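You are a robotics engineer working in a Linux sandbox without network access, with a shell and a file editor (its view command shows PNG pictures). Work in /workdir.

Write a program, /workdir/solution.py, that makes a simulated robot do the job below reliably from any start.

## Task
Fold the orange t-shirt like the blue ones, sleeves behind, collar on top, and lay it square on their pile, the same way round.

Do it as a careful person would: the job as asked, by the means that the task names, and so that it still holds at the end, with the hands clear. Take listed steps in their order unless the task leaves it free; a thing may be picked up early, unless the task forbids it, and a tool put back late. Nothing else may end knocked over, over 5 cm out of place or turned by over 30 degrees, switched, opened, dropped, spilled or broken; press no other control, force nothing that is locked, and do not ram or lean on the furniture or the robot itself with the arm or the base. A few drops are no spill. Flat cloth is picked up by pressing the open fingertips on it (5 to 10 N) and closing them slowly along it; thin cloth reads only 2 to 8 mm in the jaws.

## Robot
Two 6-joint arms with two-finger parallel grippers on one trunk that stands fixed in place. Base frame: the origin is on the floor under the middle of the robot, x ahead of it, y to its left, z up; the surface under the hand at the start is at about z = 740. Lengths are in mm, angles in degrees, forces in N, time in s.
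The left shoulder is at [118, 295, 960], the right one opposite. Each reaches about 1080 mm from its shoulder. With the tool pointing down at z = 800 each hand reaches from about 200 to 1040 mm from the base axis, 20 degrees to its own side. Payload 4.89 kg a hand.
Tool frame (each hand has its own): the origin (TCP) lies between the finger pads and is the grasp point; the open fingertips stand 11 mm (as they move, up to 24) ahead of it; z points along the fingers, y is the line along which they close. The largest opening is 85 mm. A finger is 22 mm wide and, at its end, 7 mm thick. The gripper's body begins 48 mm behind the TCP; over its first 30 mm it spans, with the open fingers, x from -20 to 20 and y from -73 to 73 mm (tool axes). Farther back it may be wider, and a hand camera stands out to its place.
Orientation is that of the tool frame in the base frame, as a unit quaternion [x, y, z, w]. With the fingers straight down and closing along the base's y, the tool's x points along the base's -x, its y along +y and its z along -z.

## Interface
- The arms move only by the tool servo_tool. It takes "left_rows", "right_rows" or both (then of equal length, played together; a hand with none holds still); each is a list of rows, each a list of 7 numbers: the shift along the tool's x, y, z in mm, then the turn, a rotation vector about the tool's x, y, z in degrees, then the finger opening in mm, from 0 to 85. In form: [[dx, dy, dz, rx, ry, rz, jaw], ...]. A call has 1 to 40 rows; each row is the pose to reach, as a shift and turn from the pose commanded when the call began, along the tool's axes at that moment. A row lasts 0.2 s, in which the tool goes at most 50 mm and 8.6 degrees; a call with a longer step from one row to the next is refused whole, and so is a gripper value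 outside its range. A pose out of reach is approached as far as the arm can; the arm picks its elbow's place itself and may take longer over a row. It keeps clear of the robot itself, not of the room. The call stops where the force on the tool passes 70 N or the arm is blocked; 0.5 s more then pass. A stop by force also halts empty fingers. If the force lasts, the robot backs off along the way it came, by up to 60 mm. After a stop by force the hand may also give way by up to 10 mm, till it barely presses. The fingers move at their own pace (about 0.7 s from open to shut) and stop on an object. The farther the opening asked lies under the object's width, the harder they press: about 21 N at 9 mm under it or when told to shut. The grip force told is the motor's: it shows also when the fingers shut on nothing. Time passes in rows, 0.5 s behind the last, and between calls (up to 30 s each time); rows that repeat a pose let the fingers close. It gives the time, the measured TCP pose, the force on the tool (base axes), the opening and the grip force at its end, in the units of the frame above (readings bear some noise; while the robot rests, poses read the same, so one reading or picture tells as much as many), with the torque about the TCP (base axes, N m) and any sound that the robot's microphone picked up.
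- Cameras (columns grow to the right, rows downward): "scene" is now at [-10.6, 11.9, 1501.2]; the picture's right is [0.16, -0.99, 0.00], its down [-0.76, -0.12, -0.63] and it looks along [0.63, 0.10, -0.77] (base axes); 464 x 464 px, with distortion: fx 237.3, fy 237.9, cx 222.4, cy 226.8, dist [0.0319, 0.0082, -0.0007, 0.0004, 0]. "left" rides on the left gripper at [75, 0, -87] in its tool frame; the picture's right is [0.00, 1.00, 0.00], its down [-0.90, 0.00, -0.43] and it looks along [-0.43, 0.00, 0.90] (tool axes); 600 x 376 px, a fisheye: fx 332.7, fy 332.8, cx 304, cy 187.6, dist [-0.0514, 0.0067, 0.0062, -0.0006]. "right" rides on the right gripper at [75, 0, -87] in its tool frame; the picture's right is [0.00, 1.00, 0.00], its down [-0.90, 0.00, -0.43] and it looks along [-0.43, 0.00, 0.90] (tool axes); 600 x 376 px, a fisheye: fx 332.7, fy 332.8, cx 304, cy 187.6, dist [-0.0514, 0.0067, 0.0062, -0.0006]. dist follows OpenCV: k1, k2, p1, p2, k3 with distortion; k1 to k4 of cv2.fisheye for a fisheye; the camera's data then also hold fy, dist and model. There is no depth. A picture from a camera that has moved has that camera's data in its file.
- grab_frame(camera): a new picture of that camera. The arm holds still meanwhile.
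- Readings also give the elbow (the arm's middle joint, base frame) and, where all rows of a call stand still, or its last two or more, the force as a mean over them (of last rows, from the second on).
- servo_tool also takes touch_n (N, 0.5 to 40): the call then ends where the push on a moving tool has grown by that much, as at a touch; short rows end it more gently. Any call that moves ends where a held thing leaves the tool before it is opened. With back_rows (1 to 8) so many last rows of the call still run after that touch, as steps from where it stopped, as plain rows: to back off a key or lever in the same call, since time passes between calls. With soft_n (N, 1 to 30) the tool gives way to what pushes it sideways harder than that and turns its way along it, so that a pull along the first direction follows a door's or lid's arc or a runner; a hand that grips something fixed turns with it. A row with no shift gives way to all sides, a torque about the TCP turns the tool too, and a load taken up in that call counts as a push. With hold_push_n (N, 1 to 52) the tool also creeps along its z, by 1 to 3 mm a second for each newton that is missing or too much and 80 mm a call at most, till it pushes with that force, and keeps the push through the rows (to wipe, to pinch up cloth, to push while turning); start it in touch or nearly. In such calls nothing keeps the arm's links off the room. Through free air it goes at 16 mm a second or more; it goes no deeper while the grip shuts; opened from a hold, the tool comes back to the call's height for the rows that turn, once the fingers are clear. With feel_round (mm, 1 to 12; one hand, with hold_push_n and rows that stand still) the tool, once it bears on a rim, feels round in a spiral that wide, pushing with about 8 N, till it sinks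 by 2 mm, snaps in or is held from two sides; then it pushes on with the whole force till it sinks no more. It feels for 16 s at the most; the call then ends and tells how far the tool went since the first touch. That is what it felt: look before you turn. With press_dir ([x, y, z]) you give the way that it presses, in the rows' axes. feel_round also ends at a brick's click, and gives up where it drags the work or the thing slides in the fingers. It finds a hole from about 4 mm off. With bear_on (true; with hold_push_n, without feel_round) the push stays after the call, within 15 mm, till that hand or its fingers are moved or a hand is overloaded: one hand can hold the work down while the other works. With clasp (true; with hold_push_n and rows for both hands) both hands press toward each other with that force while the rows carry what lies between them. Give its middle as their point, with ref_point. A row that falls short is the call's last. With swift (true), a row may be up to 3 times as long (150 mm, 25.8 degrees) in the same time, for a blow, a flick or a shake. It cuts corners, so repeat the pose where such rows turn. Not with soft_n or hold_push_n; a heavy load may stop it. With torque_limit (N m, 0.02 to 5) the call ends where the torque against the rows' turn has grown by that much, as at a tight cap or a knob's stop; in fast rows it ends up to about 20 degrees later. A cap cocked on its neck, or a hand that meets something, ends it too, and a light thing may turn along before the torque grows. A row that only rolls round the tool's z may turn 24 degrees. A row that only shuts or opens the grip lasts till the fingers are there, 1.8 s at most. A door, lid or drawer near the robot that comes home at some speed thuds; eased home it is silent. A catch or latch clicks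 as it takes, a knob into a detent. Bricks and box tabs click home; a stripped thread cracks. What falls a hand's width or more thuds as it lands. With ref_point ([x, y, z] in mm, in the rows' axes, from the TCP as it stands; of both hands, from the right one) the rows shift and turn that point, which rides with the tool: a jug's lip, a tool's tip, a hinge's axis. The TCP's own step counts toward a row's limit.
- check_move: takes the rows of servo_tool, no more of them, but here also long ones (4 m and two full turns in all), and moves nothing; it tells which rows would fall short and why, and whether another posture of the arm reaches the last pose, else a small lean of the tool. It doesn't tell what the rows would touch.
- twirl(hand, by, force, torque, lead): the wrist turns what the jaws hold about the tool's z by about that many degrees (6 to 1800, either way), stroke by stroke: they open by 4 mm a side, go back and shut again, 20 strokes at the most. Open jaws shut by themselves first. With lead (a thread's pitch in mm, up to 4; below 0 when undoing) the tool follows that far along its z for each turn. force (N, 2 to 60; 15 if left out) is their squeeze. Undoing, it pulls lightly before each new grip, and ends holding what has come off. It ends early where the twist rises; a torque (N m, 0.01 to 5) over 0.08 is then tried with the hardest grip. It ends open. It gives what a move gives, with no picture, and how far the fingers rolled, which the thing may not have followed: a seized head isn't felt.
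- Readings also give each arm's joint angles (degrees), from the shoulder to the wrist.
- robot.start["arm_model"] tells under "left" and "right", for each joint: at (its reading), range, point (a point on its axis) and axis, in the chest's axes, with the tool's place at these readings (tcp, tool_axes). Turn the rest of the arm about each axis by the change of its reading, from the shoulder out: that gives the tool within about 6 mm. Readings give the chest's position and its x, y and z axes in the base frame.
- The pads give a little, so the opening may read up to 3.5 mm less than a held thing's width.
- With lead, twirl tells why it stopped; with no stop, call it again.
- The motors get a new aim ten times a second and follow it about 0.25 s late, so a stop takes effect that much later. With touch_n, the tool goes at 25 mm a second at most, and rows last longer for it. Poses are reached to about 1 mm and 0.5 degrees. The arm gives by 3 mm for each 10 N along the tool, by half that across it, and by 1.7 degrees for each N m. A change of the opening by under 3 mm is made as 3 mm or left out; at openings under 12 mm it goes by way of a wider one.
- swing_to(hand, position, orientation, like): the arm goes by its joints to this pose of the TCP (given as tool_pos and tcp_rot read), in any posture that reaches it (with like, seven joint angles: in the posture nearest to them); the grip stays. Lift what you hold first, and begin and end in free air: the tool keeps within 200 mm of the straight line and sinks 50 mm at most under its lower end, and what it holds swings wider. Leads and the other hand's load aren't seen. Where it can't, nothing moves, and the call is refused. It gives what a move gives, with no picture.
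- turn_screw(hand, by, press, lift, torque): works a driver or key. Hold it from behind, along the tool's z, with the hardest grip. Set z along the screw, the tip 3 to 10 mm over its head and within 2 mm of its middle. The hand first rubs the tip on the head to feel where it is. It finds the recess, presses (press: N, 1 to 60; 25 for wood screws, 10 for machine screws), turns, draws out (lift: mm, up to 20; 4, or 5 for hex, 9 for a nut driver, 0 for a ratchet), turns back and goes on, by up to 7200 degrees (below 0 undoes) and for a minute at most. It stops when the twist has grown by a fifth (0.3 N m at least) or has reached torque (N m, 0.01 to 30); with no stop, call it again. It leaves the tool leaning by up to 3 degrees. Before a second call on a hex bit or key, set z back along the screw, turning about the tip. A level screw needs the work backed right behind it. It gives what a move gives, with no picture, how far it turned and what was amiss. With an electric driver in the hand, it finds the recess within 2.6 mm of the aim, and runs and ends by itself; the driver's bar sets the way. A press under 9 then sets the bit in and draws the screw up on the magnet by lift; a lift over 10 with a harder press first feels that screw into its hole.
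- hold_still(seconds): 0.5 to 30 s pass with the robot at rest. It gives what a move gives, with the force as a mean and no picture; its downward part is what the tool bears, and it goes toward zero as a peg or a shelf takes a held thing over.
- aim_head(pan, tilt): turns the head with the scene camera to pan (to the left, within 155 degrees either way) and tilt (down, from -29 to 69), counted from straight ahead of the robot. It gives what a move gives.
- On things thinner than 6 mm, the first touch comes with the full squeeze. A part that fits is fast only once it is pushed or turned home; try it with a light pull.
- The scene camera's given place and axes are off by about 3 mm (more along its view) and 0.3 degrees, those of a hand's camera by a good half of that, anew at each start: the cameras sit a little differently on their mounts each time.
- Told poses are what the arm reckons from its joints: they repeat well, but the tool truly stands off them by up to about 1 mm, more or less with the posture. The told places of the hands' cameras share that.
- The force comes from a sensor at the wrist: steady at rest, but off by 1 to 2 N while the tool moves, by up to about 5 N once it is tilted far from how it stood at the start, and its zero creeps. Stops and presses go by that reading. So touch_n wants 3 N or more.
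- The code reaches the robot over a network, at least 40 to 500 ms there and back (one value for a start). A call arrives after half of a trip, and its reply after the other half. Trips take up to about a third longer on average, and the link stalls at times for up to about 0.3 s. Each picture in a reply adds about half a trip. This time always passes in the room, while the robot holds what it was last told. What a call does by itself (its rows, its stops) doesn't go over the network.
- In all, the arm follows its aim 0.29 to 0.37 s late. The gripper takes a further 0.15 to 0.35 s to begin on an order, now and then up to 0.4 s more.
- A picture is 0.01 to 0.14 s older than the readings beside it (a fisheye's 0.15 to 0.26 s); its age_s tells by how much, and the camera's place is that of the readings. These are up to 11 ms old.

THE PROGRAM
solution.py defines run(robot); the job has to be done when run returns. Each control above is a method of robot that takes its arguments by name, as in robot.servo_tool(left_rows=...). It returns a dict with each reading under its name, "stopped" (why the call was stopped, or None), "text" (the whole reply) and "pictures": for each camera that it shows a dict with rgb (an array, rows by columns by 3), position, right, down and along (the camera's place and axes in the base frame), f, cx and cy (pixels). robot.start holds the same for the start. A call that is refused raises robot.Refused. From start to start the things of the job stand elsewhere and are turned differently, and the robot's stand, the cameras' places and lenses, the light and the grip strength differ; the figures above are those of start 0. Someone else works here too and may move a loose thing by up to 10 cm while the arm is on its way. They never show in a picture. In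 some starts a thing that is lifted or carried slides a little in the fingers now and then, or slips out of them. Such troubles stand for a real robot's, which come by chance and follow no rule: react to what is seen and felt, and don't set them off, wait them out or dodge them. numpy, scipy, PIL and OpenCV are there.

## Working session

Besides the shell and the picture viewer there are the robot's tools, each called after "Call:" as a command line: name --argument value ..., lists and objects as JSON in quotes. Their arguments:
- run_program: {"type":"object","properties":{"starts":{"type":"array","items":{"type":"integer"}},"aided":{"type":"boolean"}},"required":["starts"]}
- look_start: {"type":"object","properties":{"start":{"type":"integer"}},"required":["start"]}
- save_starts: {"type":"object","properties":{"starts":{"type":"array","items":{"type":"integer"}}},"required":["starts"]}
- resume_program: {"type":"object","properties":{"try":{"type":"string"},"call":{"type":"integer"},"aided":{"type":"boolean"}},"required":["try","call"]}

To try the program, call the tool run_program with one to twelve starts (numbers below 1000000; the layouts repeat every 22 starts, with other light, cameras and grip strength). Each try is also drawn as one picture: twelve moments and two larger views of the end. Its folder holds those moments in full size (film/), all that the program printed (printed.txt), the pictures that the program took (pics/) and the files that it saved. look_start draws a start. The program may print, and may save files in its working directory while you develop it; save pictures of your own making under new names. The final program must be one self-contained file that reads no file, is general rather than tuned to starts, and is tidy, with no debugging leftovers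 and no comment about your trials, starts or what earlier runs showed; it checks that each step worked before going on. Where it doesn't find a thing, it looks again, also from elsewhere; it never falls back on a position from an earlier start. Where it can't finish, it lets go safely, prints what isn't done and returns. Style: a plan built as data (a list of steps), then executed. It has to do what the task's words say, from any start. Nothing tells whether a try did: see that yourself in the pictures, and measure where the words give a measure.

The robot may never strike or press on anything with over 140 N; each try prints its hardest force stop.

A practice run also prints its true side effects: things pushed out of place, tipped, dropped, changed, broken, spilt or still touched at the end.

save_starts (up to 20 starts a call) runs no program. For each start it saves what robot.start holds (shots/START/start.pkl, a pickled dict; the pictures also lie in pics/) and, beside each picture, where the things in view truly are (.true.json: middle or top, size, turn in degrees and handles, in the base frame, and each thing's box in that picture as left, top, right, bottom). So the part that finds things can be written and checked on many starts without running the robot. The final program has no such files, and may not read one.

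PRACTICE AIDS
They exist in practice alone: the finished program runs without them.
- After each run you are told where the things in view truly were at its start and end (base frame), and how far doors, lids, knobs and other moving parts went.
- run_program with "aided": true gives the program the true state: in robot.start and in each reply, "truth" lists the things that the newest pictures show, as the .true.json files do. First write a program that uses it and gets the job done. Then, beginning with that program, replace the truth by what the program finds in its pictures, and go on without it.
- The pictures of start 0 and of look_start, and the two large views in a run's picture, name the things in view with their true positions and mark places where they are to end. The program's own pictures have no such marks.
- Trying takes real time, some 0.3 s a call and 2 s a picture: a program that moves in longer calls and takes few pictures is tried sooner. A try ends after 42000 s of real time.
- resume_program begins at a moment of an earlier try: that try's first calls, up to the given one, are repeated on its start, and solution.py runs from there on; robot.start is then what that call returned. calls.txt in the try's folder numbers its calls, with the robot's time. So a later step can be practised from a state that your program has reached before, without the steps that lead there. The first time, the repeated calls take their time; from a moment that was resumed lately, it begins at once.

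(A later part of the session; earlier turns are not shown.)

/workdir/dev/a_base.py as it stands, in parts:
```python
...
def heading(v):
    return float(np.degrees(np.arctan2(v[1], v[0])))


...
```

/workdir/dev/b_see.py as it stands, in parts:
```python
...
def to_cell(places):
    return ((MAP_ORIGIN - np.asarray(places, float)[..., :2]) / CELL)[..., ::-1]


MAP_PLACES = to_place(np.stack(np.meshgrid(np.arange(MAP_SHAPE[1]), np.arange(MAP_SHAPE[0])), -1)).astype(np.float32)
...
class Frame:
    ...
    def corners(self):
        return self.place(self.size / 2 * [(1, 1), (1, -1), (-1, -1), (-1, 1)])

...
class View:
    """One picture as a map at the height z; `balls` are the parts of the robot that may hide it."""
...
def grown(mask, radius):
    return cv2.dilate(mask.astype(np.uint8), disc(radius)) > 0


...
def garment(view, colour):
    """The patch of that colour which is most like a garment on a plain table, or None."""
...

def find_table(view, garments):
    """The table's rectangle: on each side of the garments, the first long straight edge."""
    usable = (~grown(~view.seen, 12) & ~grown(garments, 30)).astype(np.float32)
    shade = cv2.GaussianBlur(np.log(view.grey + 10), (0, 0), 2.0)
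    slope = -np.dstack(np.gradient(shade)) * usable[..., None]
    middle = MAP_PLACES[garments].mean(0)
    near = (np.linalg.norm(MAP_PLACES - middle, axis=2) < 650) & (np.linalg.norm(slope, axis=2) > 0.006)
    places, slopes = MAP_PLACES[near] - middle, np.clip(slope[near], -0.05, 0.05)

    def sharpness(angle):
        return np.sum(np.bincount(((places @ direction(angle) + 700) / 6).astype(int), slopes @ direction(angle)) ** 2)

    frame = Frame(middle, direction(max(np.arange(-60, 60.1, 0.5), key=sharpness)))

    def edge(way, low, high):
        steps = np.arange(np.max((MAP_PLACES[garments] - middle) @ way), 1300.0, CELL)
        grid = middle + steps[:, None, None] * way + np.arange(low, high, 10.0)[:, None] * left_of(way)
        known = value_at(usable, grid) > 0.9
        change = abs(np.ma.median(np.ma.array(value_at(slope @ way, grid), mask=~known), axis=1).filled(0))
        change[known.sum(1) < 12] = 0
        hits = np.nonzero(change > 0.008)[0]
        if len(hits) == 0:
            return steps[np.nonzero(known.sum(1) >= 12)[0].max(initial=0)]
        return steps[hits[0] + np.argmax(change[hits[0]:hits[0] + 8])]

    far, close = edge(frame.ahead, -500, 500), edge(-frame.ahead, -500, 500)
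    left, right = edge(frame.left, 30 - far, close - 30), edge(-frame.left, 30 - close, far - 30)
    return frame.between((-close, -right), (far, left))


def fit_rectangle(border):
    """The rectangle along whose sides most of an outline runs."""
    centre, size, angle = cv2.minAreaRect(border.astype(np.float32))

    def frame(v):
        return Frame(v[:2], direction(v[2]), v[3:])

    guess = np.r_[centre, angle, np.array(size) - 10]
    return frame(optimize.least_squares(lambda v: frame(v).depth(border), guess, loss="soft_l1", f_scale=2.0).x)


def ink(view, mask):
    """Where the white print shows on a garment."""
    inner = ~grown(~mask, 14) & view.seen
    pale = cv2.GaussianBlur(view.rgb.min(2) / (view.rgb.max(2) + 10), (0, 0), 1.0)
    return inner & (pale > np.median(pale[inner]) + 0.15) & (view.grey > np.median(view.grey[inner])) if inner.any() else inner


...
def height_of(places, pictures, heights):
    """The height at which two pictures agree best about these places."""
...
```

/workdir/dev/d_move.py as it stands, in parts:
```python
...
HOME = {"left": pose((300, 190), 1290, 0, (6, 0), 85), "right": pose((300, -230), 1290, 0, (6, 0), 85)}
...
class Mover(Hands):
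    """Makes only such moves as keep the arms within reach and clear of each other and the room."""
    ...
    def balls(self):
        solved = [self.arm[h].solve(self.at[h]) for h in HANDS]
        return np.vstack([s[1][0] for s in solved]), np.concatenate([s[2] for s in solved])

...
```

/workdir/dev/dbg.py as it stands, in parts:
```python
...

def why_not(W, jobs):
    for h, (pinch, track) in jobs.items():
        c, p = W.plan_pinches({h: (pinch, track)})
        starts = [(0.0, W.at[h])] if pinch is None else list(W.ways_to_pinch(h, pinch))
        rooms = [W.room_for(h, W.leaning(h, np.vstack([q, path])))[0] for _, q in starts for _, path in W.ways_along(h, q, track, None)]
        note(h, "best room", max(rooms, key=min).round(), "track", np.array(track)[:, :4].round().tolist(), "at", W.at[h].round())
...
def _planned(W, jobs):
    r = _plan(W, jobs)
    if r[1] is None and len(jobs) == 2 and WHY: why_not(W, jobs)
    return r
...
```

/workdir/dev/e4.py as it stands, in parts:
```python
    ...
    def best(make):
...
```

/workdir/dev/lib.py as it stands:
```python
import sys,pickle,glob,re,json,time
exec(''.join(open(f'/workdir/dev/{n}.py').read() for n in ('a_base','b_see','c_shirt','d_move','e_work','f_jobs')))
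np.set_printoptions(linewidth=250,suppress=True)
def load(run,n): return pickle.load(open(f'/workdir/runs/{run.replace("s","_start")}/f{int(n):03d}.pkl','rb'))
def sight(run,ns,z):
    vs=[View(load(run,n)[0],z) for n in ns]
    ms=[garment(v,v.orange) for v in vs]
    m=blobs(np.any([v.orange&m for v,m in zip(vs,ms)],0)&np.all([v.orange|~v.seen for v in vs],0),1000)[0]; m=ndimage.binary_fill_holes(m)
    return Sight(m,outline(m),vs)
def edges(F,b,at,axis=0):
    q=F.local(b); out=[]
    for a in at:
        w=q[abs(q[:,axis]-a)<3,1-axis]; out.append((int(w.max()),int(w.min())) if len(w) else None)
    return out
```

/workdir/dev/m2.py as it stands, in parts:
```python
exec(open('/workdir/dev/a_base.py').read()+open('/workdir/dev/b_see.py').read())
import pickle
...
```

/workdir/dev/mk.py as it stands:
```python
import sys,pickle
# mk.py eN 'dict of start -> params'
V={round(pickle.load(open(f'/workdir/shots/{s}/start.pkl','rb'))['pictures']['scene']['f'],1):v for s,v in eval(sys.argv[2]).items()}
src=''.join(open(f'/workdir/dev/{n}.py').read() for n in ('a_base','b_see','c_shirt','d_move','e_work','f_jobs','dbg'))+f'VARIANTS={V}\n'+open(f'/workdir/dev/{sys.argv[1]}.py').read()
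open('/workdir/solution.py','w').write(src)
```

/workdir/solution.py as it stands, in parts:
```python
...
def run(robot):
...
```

View /workdir/pics/a.png

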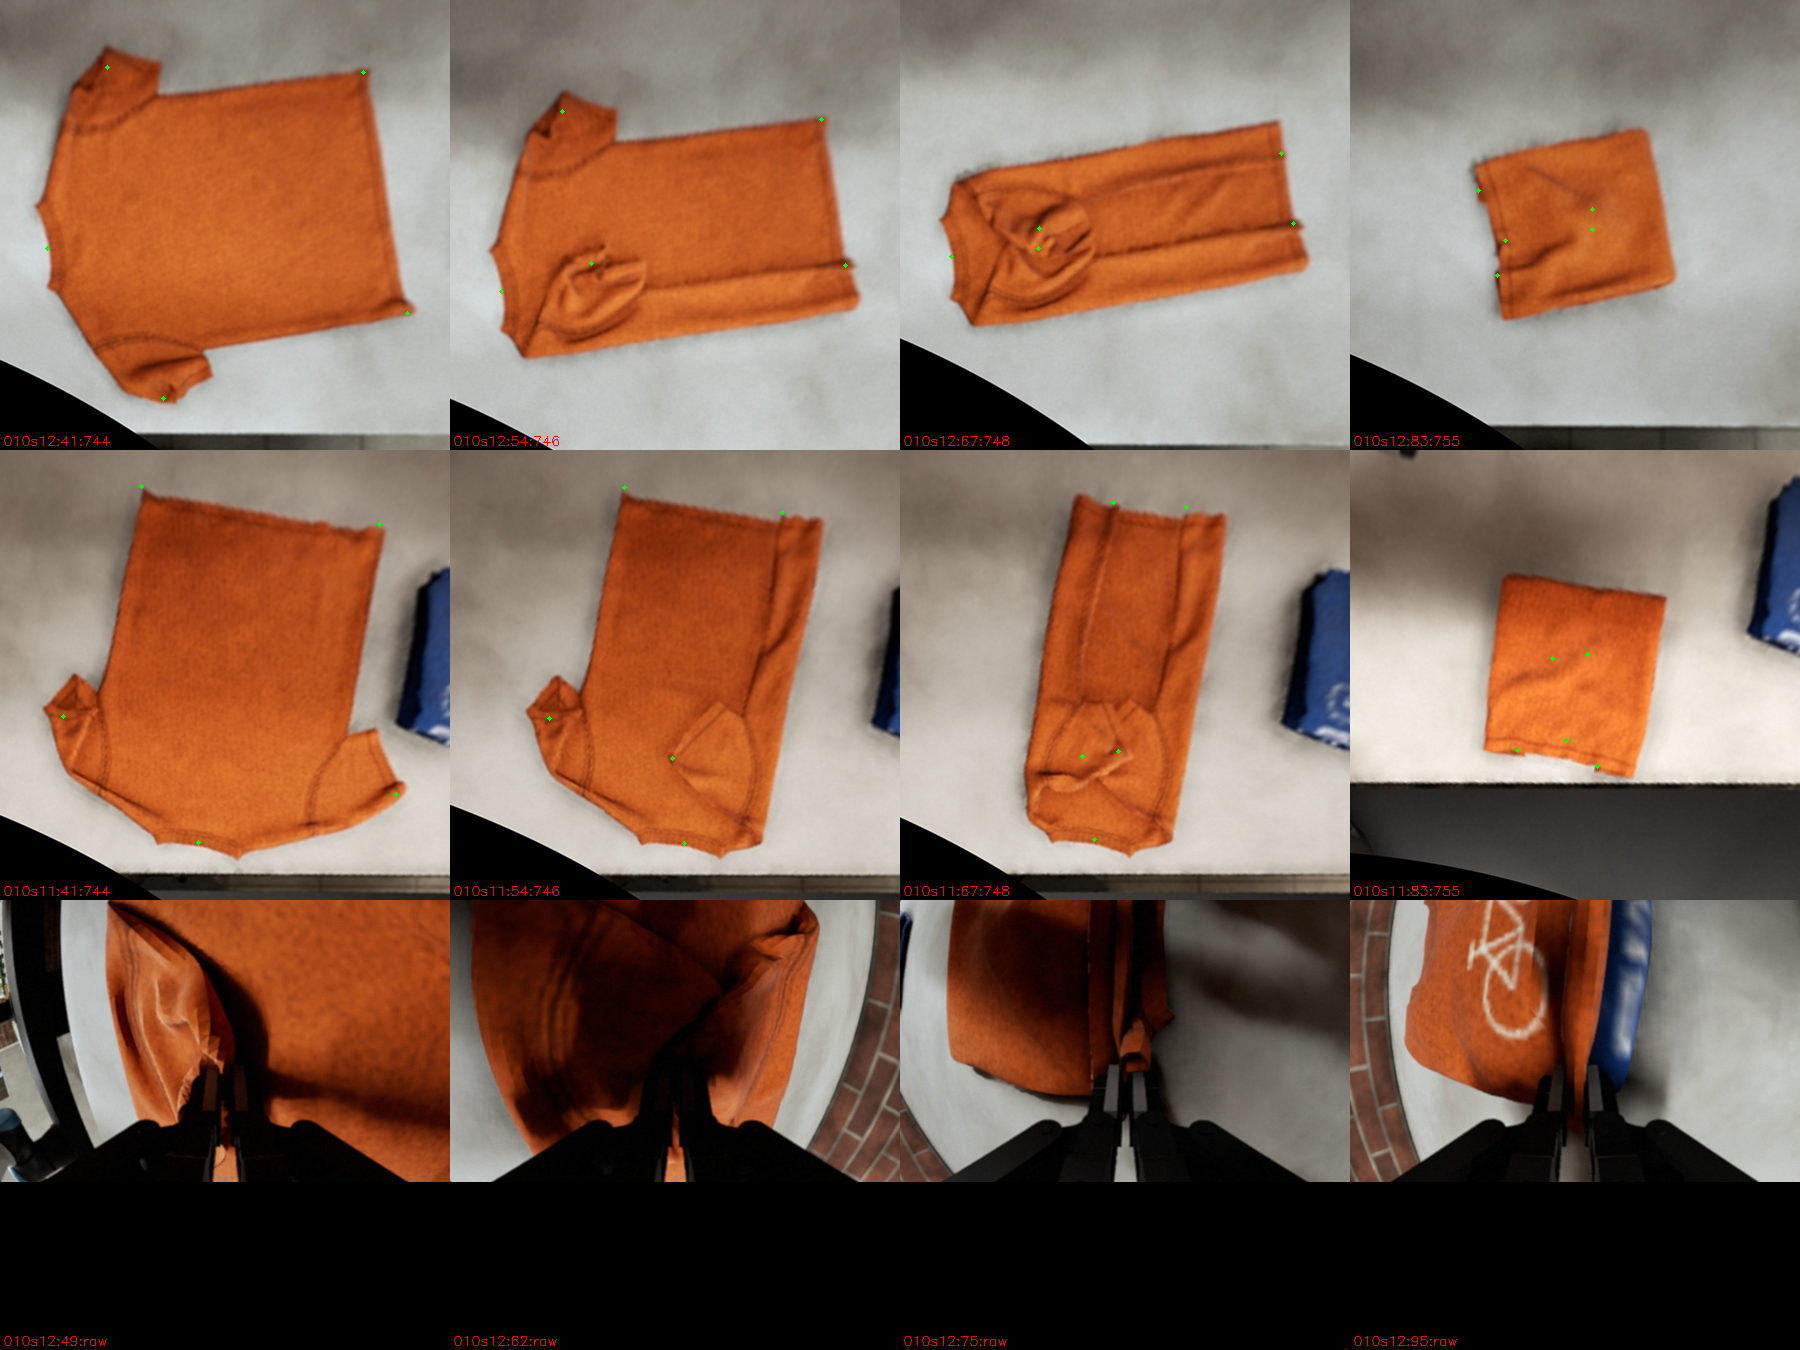

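```bash
cd /workdir
python3 dev/zoom.py 3 520 620 010s12:91:raw 010s12:92:raw 010s12:93:781 010s15:91:raw 010s15:92:raw 010s15:93:781; tail -22 runs/010_start21/log.txt | grep -v truth | cut -c1-190 | tail -9; for s in 12 15 11; do echo; tail -24 runs/010_start$s/log.txt | grep -v pic | uniq | cut -c1-170; done
cat > /tmp/t.py <<'E'
exec(open('/workdir/dev/lib.py').read())
for s,ns in ((7,(5,79)),(12,(5,80)),(11,(5,80)),(15,(5,80)),(16,(5,83)),(0,(5,)),(22,(5,)),(38,(5,)),(19,(5,)),(21,(5,)),(1,(5,)),(29,(5,))):
  for n in ns:
    a,t=load(f'010s{s}',n); b,_=load(f'010s{s}',n+1)
    v=View(a,771); m=garment(v,v.blue); places=MAP_PLACES[~grown(~m,16)]
    pr=MAP_PLACES[grown(ink(v,m),8)&~grown(~m,24)]
    print(s,n,height_of(places,[a,b],np.arange(750.,890)),height_of(pr,[a,b],np.arange(750.,890)),a['age_s'],np.round(np.array(a['position'])-b['position']))
E
python3 /tmp/t.py
```

```text
#45 pic left
   unmoved 224 0
#46 1428s t=88.5 n=4 l[625,51,764] F[-1.0,-0.6,6.1] w41.0 
#47 1485s t=90.5 n=2 l[626,52,765] F[-2.7,1.7,10.7] w1.2 
#48 1563s t=93.9 n=12 l[546,-94,1391] F[-1.6,-1.1,-1.9] w1.2 
#49 1605s t=96.6 n=21 l[554,133,1142] F[-0.2,-0.9,0.2] w0.0 stopped in row 10 (left hand): the held thing left the tool; the commanded pose is now the measured one
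   SETBACK a move stopped short: stopped in row 10 (left hand): the held thing left the tool; the commanded pose is now the measured one
#50 1624s t=99.2 n=1 l[553,133,1142] F[-0.3,-1.2,1.0] w40.2 
#51 1626s t=101.0 n=4 l[551,135,1267] F[-0.7,-0.7,-0.5] w40.2 

     truth [[610, 291, 742], [493, 265, 742], [584, 135, 750], [556, 135, 763]] [542.0, 255.0, 742.0] 0.29 775.0
   unmoved 0 0
#88 2108s t=147.2 n=4 l[662,64,767] F[-3.2,3.2,14.6] w54.0 r[513,38,767] F[-0.8,2.1,11.0] w54.3 
#89 2208s t=150.4 n=2 l[663,63,772] F[0.6,0.2,17.8] w8.0 r[513,39,772] F[-0.7,3.4,17.4] w7.6 
#90 2316s t=155.2 n=20 l[722,-347,1055] F[0.3,-1.7,-0.7] w6.8 r[704,-518,1062] F[0.1,3.8,0.7] w7.2 
     truth [[724, -372, 825], [699, -506, 821], [722, -427, 935], [703, -447, 940]] [717.0, -447.0, 828.0] 0.08 1061.0
     truth [[719, -373, 825], [697, -503, 822], [717, -425, 936], [697, -445, 941]] [709.0, -445.0, 829.0] 0.08 1061.0
     truth [[724, -372, 825], [703, -505, 821], [719, -426, 936], [700, -446, 940]] [714.0, -446.0, 828.0] 0.08 1061.0
#94 2370s t=158.7 n=11 l[510,-314,812] F[3.3,-1.3,7.6] w8.0 r[479,-478,811] F[4.4,2.8,5.3] w8.0 
     truth [[711, -362, 795], [697, -523, 787], [612, -409, 803], [606, -427, 788]] [704.0, -447.0, 784.0] 0.28 816.0
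#97 2424s t=161.9 n=1 l[511,-314,814] F[0.6,1.9,0.6] w34.0 r[479,-477,812] F[0.3,0.3,0.1] w34.4 
#98 2443s t=163.8 n=5 l[488,-300,922] F[-0.2,0.9,-0.8] w34.0 r[454,-486,923] F[0.4,0.4,-0.4] w34.4 
#99 2445s t=166.8 n=6 l[383,-286,1262] F[0.0,0.8,-0.4] w85.1 r[636,-384,1131] F[-1.3,-0.6,0.4] w85.1 
     truth [[711, -361, 793], [697, -522, 786], [613, -408, 804], [605, -426, 788]] [705.0, -446.0, 783.0] 0.29 817.0

     truth [[666, 290, 742], [527, 268, 742], [526, 140, 754], [607, 131, 748]] [573.0, 262.0, 742.0] 0.29 789.0
   unmoved 0 0
#88 2057s t=148.4 n=4 l[725,79,770] F[-2.5,1.2,13.3] w41.0 r[555,42,768] F[-2.1,2.8,14.2] w41.8 
#89 2115s t=150.3 n=2 l[726,78,772] F[0.5,0.5,12.7] w5.8 r[556,42,772] F[-0.2,0.9,12.4] w4.7 
#90 2241s t=155.4 n=19 l[726,-258,1058] F[1.4,-0.8,0.6] w4.3 r[785,-429,1061] F[0.3,-0.9,-1.0] w4.3 
     truth [[707, -256, 817], [776, -440, 808], [789, -447, 907], [772, -356, 901]] [783.0, -360.0, 817.0] 0.09 1056.0
     truth [[711, -253, 817], [771, -442, 808], [786, -448, 907], [771, -356, 901]] [780.0, -360.0, 817.0] 0.09 1056.0
     truth [[712, -253, 817], [773, -441, 808], [788, -447, 907], [772, -356, 901]] [783.0, -360.0, 817.0] 0.09 1056.0
#94 2312s t=158.8 n=11 l[526,-335,813] F[3.7,1.6,8.2] w4.7 r[575,-502,804] F[-0.6,0.4,4.1] w4.3 
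     truth [[697, -251, 783], [764, -449, 787], [710, -471, 802], [701, -384, 793]] [771.0, -363.0, 783.0] 0.29 821.0
#97 2368s t=162.5 n=1 l[527,-335,816] F[0.4,0.1,0.8] w34.6 r[575,-503,804] F[-1.3,0.0,4.8] w34.9 
#98 2381s t=164.2 n=5 l[503,-330,924] F[1.1,-0.4,-0.1] w34.6 r[542,-515,911] F[-2.1,-0.5,1.4] w33.8 
#99 2384s t=166.3 n=7 l[438,-254,1262] F[0.9,-0.1,0.5] w85.3 r[695,-357,1134] F[1.2,-0.1,-1.8] w85.0 
     truth [[698, -255, 780], [763, -451, 785], [710, -473, 802], [701, -387, 792]] [773.0, -365.0, 781.0] 0.3 820.0

     truth [[226, 163, 742], [203, 53, 742], [353, 115, 752], [358, 66, 757]] [239.0, 96.0, 742.0] 0.3 782.0
   unmoved 0 0
#88 2098s t=157.3 n=4 l[476,153,772] F[-0.4,-1.1,0.8] w39.6 r[450,-17,773] F[0.6,1.7,-0.2] w39.6 
#89 2143s t=159.2 n=2 l[476,153,770] F[-1.0,-0.9,1.7] w6.4 r[450,-18,770] F[0.5,2.5,1.6] w4.1 
#90 2264s t=164.3 n=17 l[634,-231,1053] F[0.4,0.4,0.5] w5.6 r[598,-395,1056] F[0.1,0.3,0.4] w3.6 
     truth [[627, -243, 794], [555, -418, 799], [613, -320, 877], [597, -320, 904]] [635.0, -329.0, 806.0] 0.11 1044.0
     truth [[639, -246, 794], [564, -423, 799], [617, -321, 877], [601, -321, 904]] [641.0, -331.0, 807.0] 0.1 1044.0
     truth [[644, -247, 795], [569, -423, 798], [620, -322, 877], [603, -321, 904]] [647.0, -332.0, 807.0] 0.11 1044.0
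#94 2352s t=168.5 n=13 l[377,-170,798] F[8.4,2.6,20.8] w5.6 r[353,-339,807] F[-5.7,-5.6,28.3] w3.6 
     truth [[611, -242, 771], [554, -428, 752], [512, -303, 795], [487, -297, 786]] [581.0, -322.0, 785.0] 0.31 810.0
     truth [[611, -242, 772], [553, -428, 752], [512, -303, 795], [486, -297, 786]] [580.0, -323.0, 785.0] 0.31 809.0
#97 2493s t=177.4 n=1 l[374,-170,804] F[1.2,3.8,2.3] w35.6 r[352,-342,812] F[-0.1,0.8,0.4] w34.4 
#98 2511s t=179.2 n=5 l[341,-161,897] F[0.6,4.2,-0.5] w34.4 r[354,-337,915] F[0.1,0.6,-0.3] w34.4 
#99 2512s t=181.9 n=4 l[253,-152,1262] F[0.7,1.3,0.1] w85.3 r[519,-263,1130] F[0.2,0.6,-0.7] w85.3 
     truth [[606, -206, 774], [573, -407, 753], [517, -281, 797], [489, -279, 788]] [587.0, -290.0, 787.0] 0.31 811.0
7 5 771.0 771.0 0.184 [ 298. -172.  -96.]
7 79 770.0 770.0 0.187 [ 299. -174.  -98.]
12 5 778.0 778.0 0.185 [ 302. -183.  -84.]
12 80 773.0 773.0 0.183 [ 299. -183.  -86.]
11 5 764.0 765.0 0.202 [ 299. -172.  -98.]
11 80 764.0 764.0 0.207 [ 298. -171.  -97.]
15 5 778.0 779.0 0.238 [ 309. -184.  -87.]
15 80 777.0 777.0 0.245 [ 303. -181.  -85.]
16 5 769.0 769.0 0.199 [ 301. -172. -100.]
16 83 773.0 773.0 0.194 [ 298. -171.  -99.]
0 5 780.0 781.0 0.191 [ 272. -184.  -94.]
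22 5 778.0 778.0 0.196 [ 264. -184.  -95.]
38 5 778.0 778.0 0.19 [ 301. -172.  -97.]
19 5 778.0 778.0 0.226 [ 300. -172.  -99.]
21 5 778.0 778.0 0.162 [ 297. -172.  -95.]
1 5 774.0 775.0 0.158 [ 250. -260.  -78.]
29 5 767.0 767.0 0.216 [ 298. -173.  -97.]
```

View /workdir/pics/a.png

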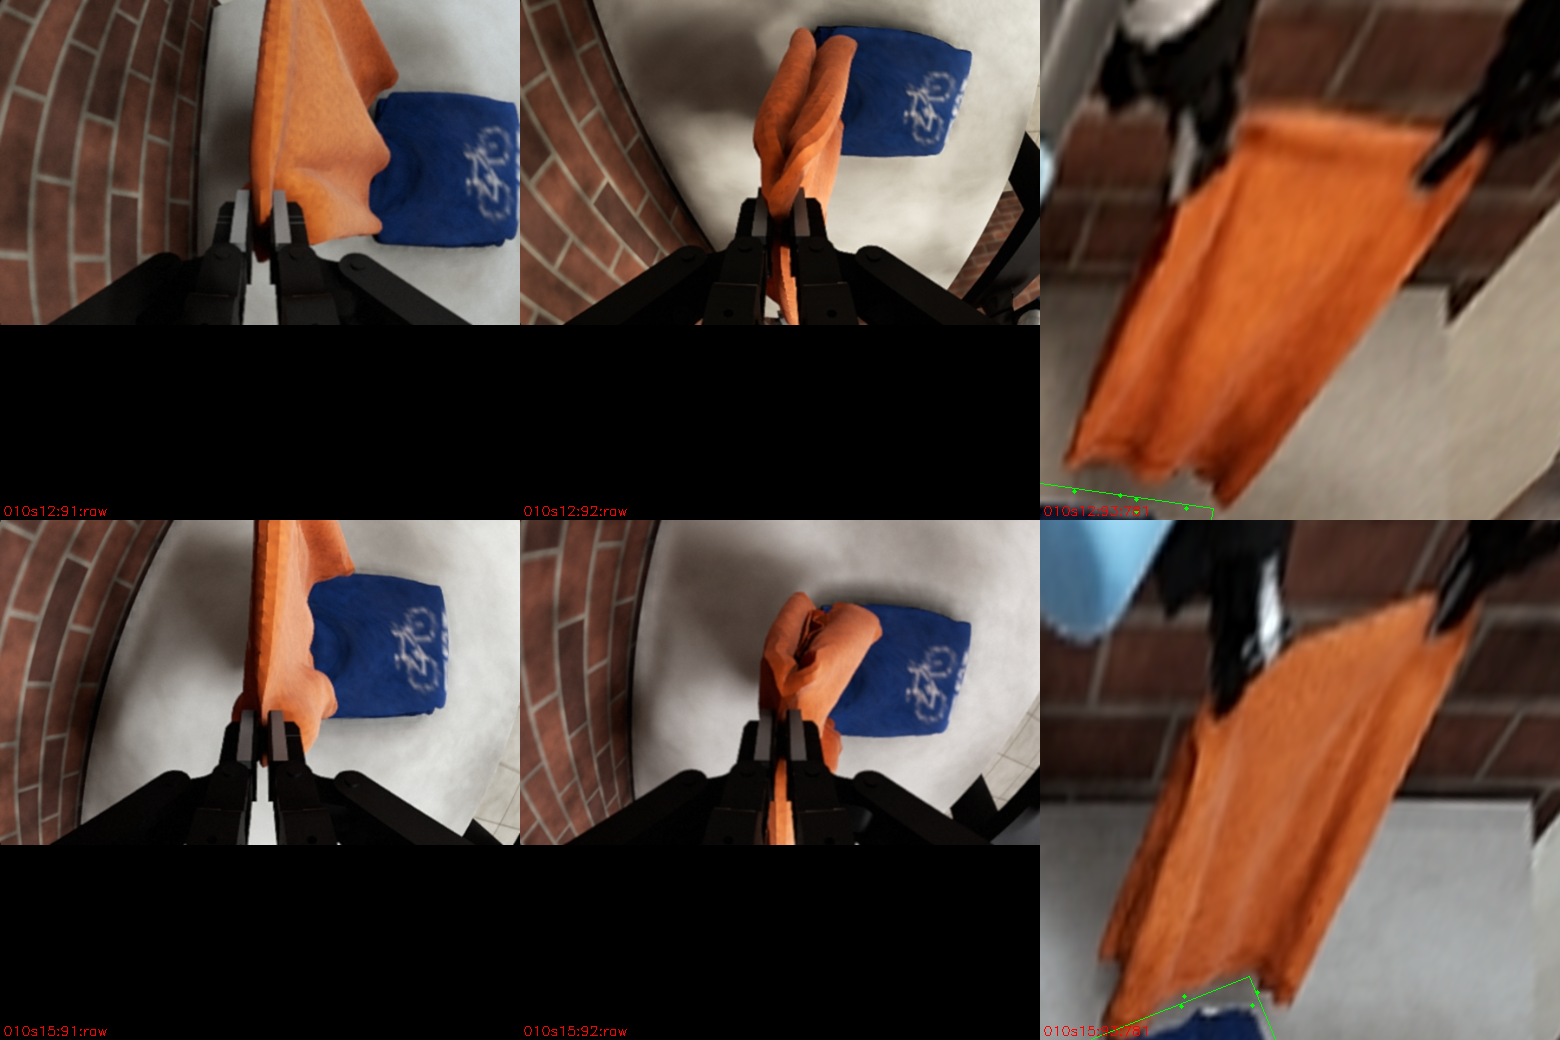

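```bash
cd /workdir && cat >> dev/fake.py <<'E'
class Replay(Fake):
    """Gives the pictures of a real try, camera by camera in their order."""
    def __init__(s, run):
        import re
        super().__init__(int(run.split('s')[1]) if int(run.split('s')[1]) < 40 else int(run.split('s')[1]) % 22); s.dir = '/workdir/runs/' + run.replace('s', '_start')
        s.pics = [(int(n), c) for n, c in re.findall(r'#(\d+) pic (\w+)', open(s.dir + '/log.txt').read())]
    def released(s): pass
    def grab_frame(s, camera):
        k = next((i for i, p in enumerate(s.pics[:3]) if p[1] == camera), None)
        if k is None: raise SystemExit('out of pictures')
        n = s.pics.pop(k)[0]; p, t = pickle.load(open(f'{s.dir}/f{n:03d}.pkl', 'rb'))
        return dict(s.r, pictures={camera: p})
E
cat > dev/replay.sh <<'E'
mkdir -p /tmp/w && cd /tmp/w && rm -f /tmp/w/* && PYTHONPATH=$PYTHONPATH:/workdir:/workdir/dev python3 -B -c "
import solution, fake
solution.run(fake.Replay('$1'))"; grep -v truth log.txt
E
sed -i 's/if r\[1\] is None and len(jobs) == 2 and WHY: why_not/if r[1] is None and WHY and not BUSY: BUSY.append(1); why_not/; s/why_not(W, jobs)$/why_not(W, jobs); BUSY.pop()/' dev/dbg.py; echo "BUSY = []" >> dev/dbg.py; python3 dev/mk.py g_plan "$(cat dev/v7.txt)"; WHY=1 bash dev/replay.sh 010s0 | grep -E "room|gaps" | head -8 | cut -c1-330;  WHY=1 bash dev/replay.sh 010s29 | grep -E "room|gaps| of " | head -6 | cut -c1-400
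```

```text
   left best room [145. 148.  18.  -6.  16.  15. 163.] track [[485.0, 197.0, 810.0, 0.0], [506.0, 61.0, 1140.0, 0.0], [505.0, -9.0, 1370.0, 0.0], [506.0, 31.0, 1300.0, 0.0], [508.0, 311.0, 1040.0, 0.0], [511.0, 631.0, 820.0, 0.0]] at [ 377.  264. 1240.  -30.   10.   -6.   85.]
   left best room [23. 21. 52. -5. 16. 16. 23.] track [[677.0, 93.0, 810.0, 0.0], [506.0, 61.0, 1140.0, 0.0], [505.0, -9.0, 1370.0, 0.0], [506.0, 31.0, 1300.0, 0.0], [508.0, 311.0, 1040.0, 0.0], [511.0, 631.0, 820.0, 0.0]] at [ 377.  264. 1240.  -30.   10.   -6.   85.]
   left best room [135. 130.  18.  -4.  18.  15. 163.] track [[494.0, 122.0, 810.0, 0.0], [506.0, 61.0, 1140.0, 0.0], [505.0, -9.0, 1370.0, 0.0], [506.0, 31.0, 1300.0, 0.0], [508.0, 311.0, 1040.0, 0.0], [511.0, 631.0, 820.0, 0.0]] at [ 377.  264. 1240.  -30.   10.   -6.   85.]
   left best room [ 92.  92.  18.  -4.  16.  15. 163.] track [[581.0, 41.0, 810.0, 0.0], [506.0, 61.0, 1140.0, 0.0], [505.0, -9.0, 1370.0, 0.0], [506.0, 31.0, 1300.0, 0.0], [508.0, 311.0, 1040.0, 0.0], [511.0, 631.0, 820.0, 0.0]] at [ 377.  264. 1240.  -30.   10.   -6.   85.]
   left best room [ 36.  36.  18.  -6.  18.  15. 163.] track [[649.0, 55.0, 810.0, 0.0], [506.0, 61.0, 1140.0, 0.0], [505.0, -9.0, 1370.0, 0.0], [506.0, 31.0, 1300.0, 0.0], [508.0, 311.0, 1040.0, 0.0], [511.0, 631.0, 820.0, 0.0]] at [ 377.  264. 1240.  -30.   10.   -6.   85.]
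   left best room [60. 60. 18. -4. 18. 15. 40.] track [[602.0, 192.0, 810.0, 0.0], [506.0, 61.0, 1140.0, 0.0], [505.0, -9.0, 1370.0, 0.0], [506.0, 31.0, 1300.0, 0.0], [508.0, 311.0, 1040.0, 0.0], [511.0, 631.0, 820.0, 0.0]] at [ 377.  264. 1240.  -30.   10.   -6.   85.]
   left best room [145. 148.  18.  -6.  16.  15. 163.] track [[485.0, 197.0, 810.0, 0.0], [506.0, 61.0, 1140.0, 0.0], [505.0, -9.0, 1370.0, 0.0], [506.0, 31.0, 1300.0, 0.0], [508.0, 311.0, 1040.0, 0.0], [511.0, 631.0, 820.0, 0.0]] at [ 377.  264. 1240.  -30.   10.   -6.   85.]
   left best room [23. 21. 52. -5. 16. 16. 23.] track [[677.0, 93.0, 810.0, 0.0], [506.0, 61.0, 1140.0, 0.0], [505.0, -9.0, 1370.0, 0.0], [506.0, 31.0, 1300.0, 0.0], [508.0, 311.0, 1040.0, 0.0], [511.0, 631.0, 820.0, 0.0]] at [ 377.  264. 1240.  -30.   10.   -6.   85.]
Could not open the shirt out: the shirt had to be fetched from out of the left hand's reach.
   left 0 of 6 []
   right 0 of 252 []
   left best room [ 189.  189.  109.  109.   21.   15. -202.  -67.   15.] track [[475.0, 552.0, 860.0, 0.0], [377.0, 362.0, 1130.0, -105.0], [377.0, 362.0, 1085.0, -105.0], [702.0, 365.0, 780.0, -105.0], [747.0, 365.0, 752.0, -105.0]] at [475. 552. 820. -10.   0.   0.   0.]
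   right best room [ 142.  146.  109.  109.   18.   -9. -131.    4.   16.] track [[486.0, 161.0, 790.0, 0.0], [380.0, -39.0, 1130.0, 8.0], [380.0, -39.0, 1085.0, 8.0], [705.0, -37.0, 780.0, 8.0], [750.0, -36.0, 752.0, 8.0]] at [ 263.   26. 1240.   30.   10.    6.   85.]
   left 0 of 6 []
```

```bash
cd /workdir && cat > /tmp/t.py <<'E'
exec(open('/workdir/dev/lib.py').read())
T=pickle.load(open('/workdir/dev/tables.pkl','rb')); ims=[]
for d in sorted(glob.glob('/workdir/runs/010_*')):
    s=int(d.split('start')[1]); p,_=load(f'010s{s}',3); v=View(p,740)
    class Rb: start=pickle.load(open(f'/workdir/shots/{s}/start.pkl','rb'))
    W=Mover(Rb); W.at=dict(HOME); v=View(p,740,W.balls())
    t=find_table(v,garment(v,v.orange)|garment(v,v.blue))
    print(s,t.origin.round(),t.size.round(),round(heading(t.ahead),1),np.round(T[s%22][0]))
    if s in(0,29,38):
        im=np.clip(v.rgb,0,255).astype('u1'); im[~v.seen]//=2; cv2.polylines(im,[to_cell(t.corners()).round().astype('i4')],True,(0,255,0),2); ims.append(cv2.resize(im[:,:,::-1],None,fx=.55,fy=.55))
cv2.imwrite('/workdir/pics/a.png',np.hstack(ims))
E
python3 /tmp/t.py
```

```text
0 [535. 113.] [ 397. 1463.] -0.5 [711. 108.]
1 [ 654. -142.] [ 740. 1448.] 0.0 [ 707. -143.]
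11 [561.  58.] [ 742. 1456.] 0.0 [564.  61.]
12 [ 654. -141.] [ 745. 1446.] -0.5 [ 668. -145.]
15 [700. -97.] [ 739. 1453.] 0.5 [715. -97.]
16 [695.  10.] [ 710. 1460.] 0.0 [717.  15.]
19 [757. -50.] [ 746. 1444.] 0.0 [767. -53.]
21 [758. -42.] [ 744. 1460.] 0.0 [761. -37.]
22 [532. 105.] [ 392. 1458.] 0.0 [711. 108.]
29 [529.   2.] [ 475. 1452.] 0.5 [661.   9.]
38 [715.  16.] [ 754. 1460.] 0.0 [717.  15.]
7 [660.   6.] [ 744. 1456.] 0.0 [661.   9.]
```

View /workdir/pics/a.png

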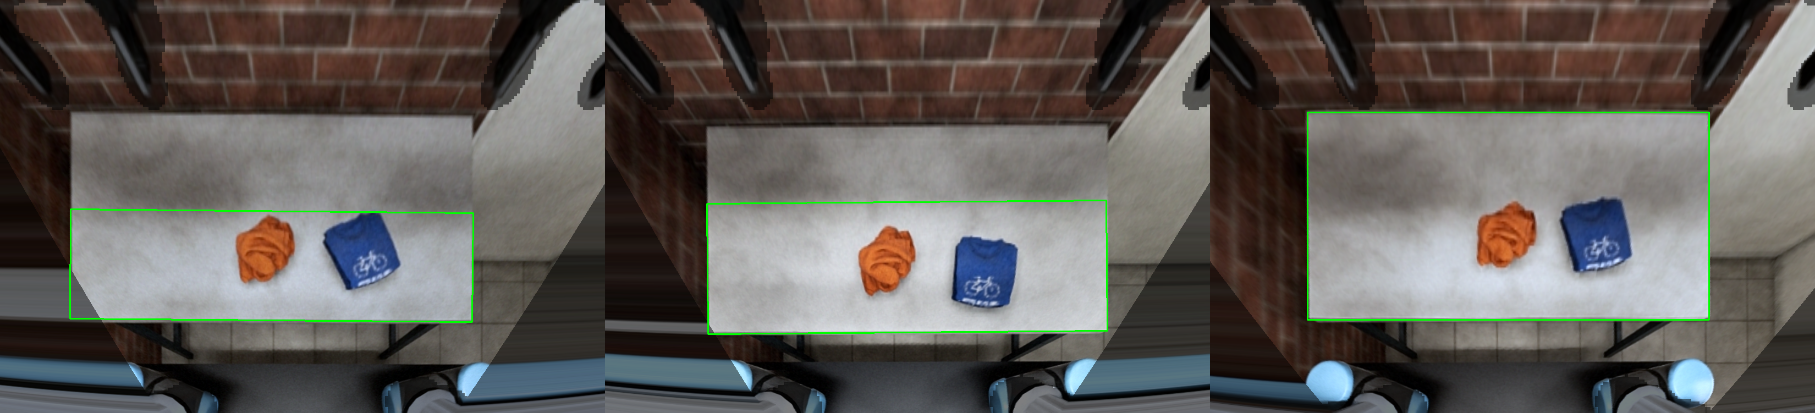

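```bash
cd /workdir && cat > /tmp/t.py <<'E'
exec(open('/workdir/dev/lib.py').read())
import inspect
src=open('/workdir/dev/b_see.py').read(); src=src[src.index('def find_table'):src.index('def fit_rectangle')]
src=src.replace("        hits = np","        from scipy.signal import find_peaks; pk=find_peaks(change,0.005,distance=12)[0][:3]; print([(int(steps[k]),int(change[k]*1000)) for k in pk],end=' | ')\n        hits = np"); exec(src)
for d in sorted(glob.glob('/workdir/runs/010_*')):
    s=int(d.split('start')[1]); p,_=load(f'010s{s}',3)
    class Rb: start=pickle.load(open(f'/workdir/shots/{s}/start.pkl','rb'))
    W=Mover(Rb); W.at=dict(HOME); v=View(p,740,W.balls()); print(s,round(p['f']),end=' ')
    t=find_table(v,garment(v,v.orange)|garment(v,v.blue)); print()
E
python3 /tmp/t.py | sed 's/, /,/g'; WHY=1 bash dev/replay.sh 010s38 | grep -E "room|gaps| of " | head -5 | cut -c1-300
```

```text
0 237 [(139,9),(493,131),(519,25)] | [(257,63),(301,6),(367,91)] | [(913,239)] | [(549,97),(589,19),(729,16)] | 
1 224 [(248,5),(520,127),(546,36)] | [(221,64),(273,26),(329,75)] | [(937,295),(967,24),(991,34)] | [(510,30)] | 
11 189 [(301,6),(331,5),(355,5)] | [(298,290),(358,7),(394,8)] | [(885,274),(909,34),(965,34)] | [(570,48)] | 
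12 167 [(189,5),(467,95),(491,31)] | [(283,63),(325,38),(387,10)] | [(867,259),(897,26),(921,32)] | [(578,48)] | 
15 221 [(401,6),(441,120),(467,38)] | [(309,48),(341,5),(407,51)] | [(901,253),(947,32),(993,39)] | [(551,36)] | 
16 211 [(407,8),(447,152),(473,25)] | [(310,67),(414,46),(462,78)] | [(911,281),(945,33),(997,41)] | [(548,43)] | 
19 239 [(471,174),(499,37),(583,39)] | [(280,159),(310,42),(440,62)] | [(864,243),(904,31),(952,37)] | [(579,29)] | 
21 167 [(502,101),(530,40),(632,42)] | [(261,83),(289,41),(423,56)] | [(874,226),(914,32),(964,35)] | [(585,32)] | 
22 203 [(135,8),(491,113),(517,41)] | [(264,64),(314,6),(364,106)] | [(907,276),(947,22),(979,29)] | [(550,101),(590,27),(732,23)] | 
29 238 [(207,5),(237,8),(267,5)] | [(237,57),(281,97),(343,32)] | [(860,240),(892,30),(944,26)] | [(592,101)] | 
38 181 [(446,95),(476,25),(500,13)] | [(313,75),(415,69),(463,26)] | [(912,229),(944,31),(968,8)] | [(547,48)] | 
7 228 [(244,6),(512,115),(540,27)] | [(233,80),(281,38),(343,88)] | [(862,252),(894,29),(946,42)] | [(593,45)] | 
Could not open the shirt out: the shirt had to be fetched from out of the left hand's reach.
Could not open the shirt out: the shirt had to be fetched from out of the left hand's reach.
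   left best room [180. 269. 293.  96. 170. 167.  31.] track [[536.0, 95.0, 810.0, 0.0], [508.0, -51.0, 1140.0, 0.0], [508.0, -121.0, 1370.0, 0.0], [508.0, -81.0, 1300.0, 0.0], [508.0, 199.0, 1040.0, 0.0], [508.0, 519.0, 820.0, 0.0]] at [ 428.  151. 1240.  -30.   10.   -5.   85.]
   left best room [ 61.  63.  44.  42.  43. 151.  31.] track [[709.0, -38.0, 810.0, 0.0], [508.0, -51.0, 1140.0, 0.0], [508.0, -121.0, 1370.0, 0.0], [508.0, -81.0, 1300.0, 0.0], [508.0, 199.0, 1040.0, 0.0], [508.0, 519.0, 820.0, 0.0]] at [ 428.  151. 1240.  -30.   10.   -5.   85.]
   left best room [180. 299. 293.  96. 170. 167.  31.] track [[533.0, 20.0, 810.0, 0.0], [508.0, -51.0, 1140.0, 0.0], [508.0, -121.0, 1370.0, 0.0], [508.0, -81.0, 1300.0, 0.0], [508.0, 199.0, 1040.0, 0.0], [508.0, 519.0, 820.0, 0.0]] at [ 428.  151. 1240.  -30.   10.   -5.   85.]
```

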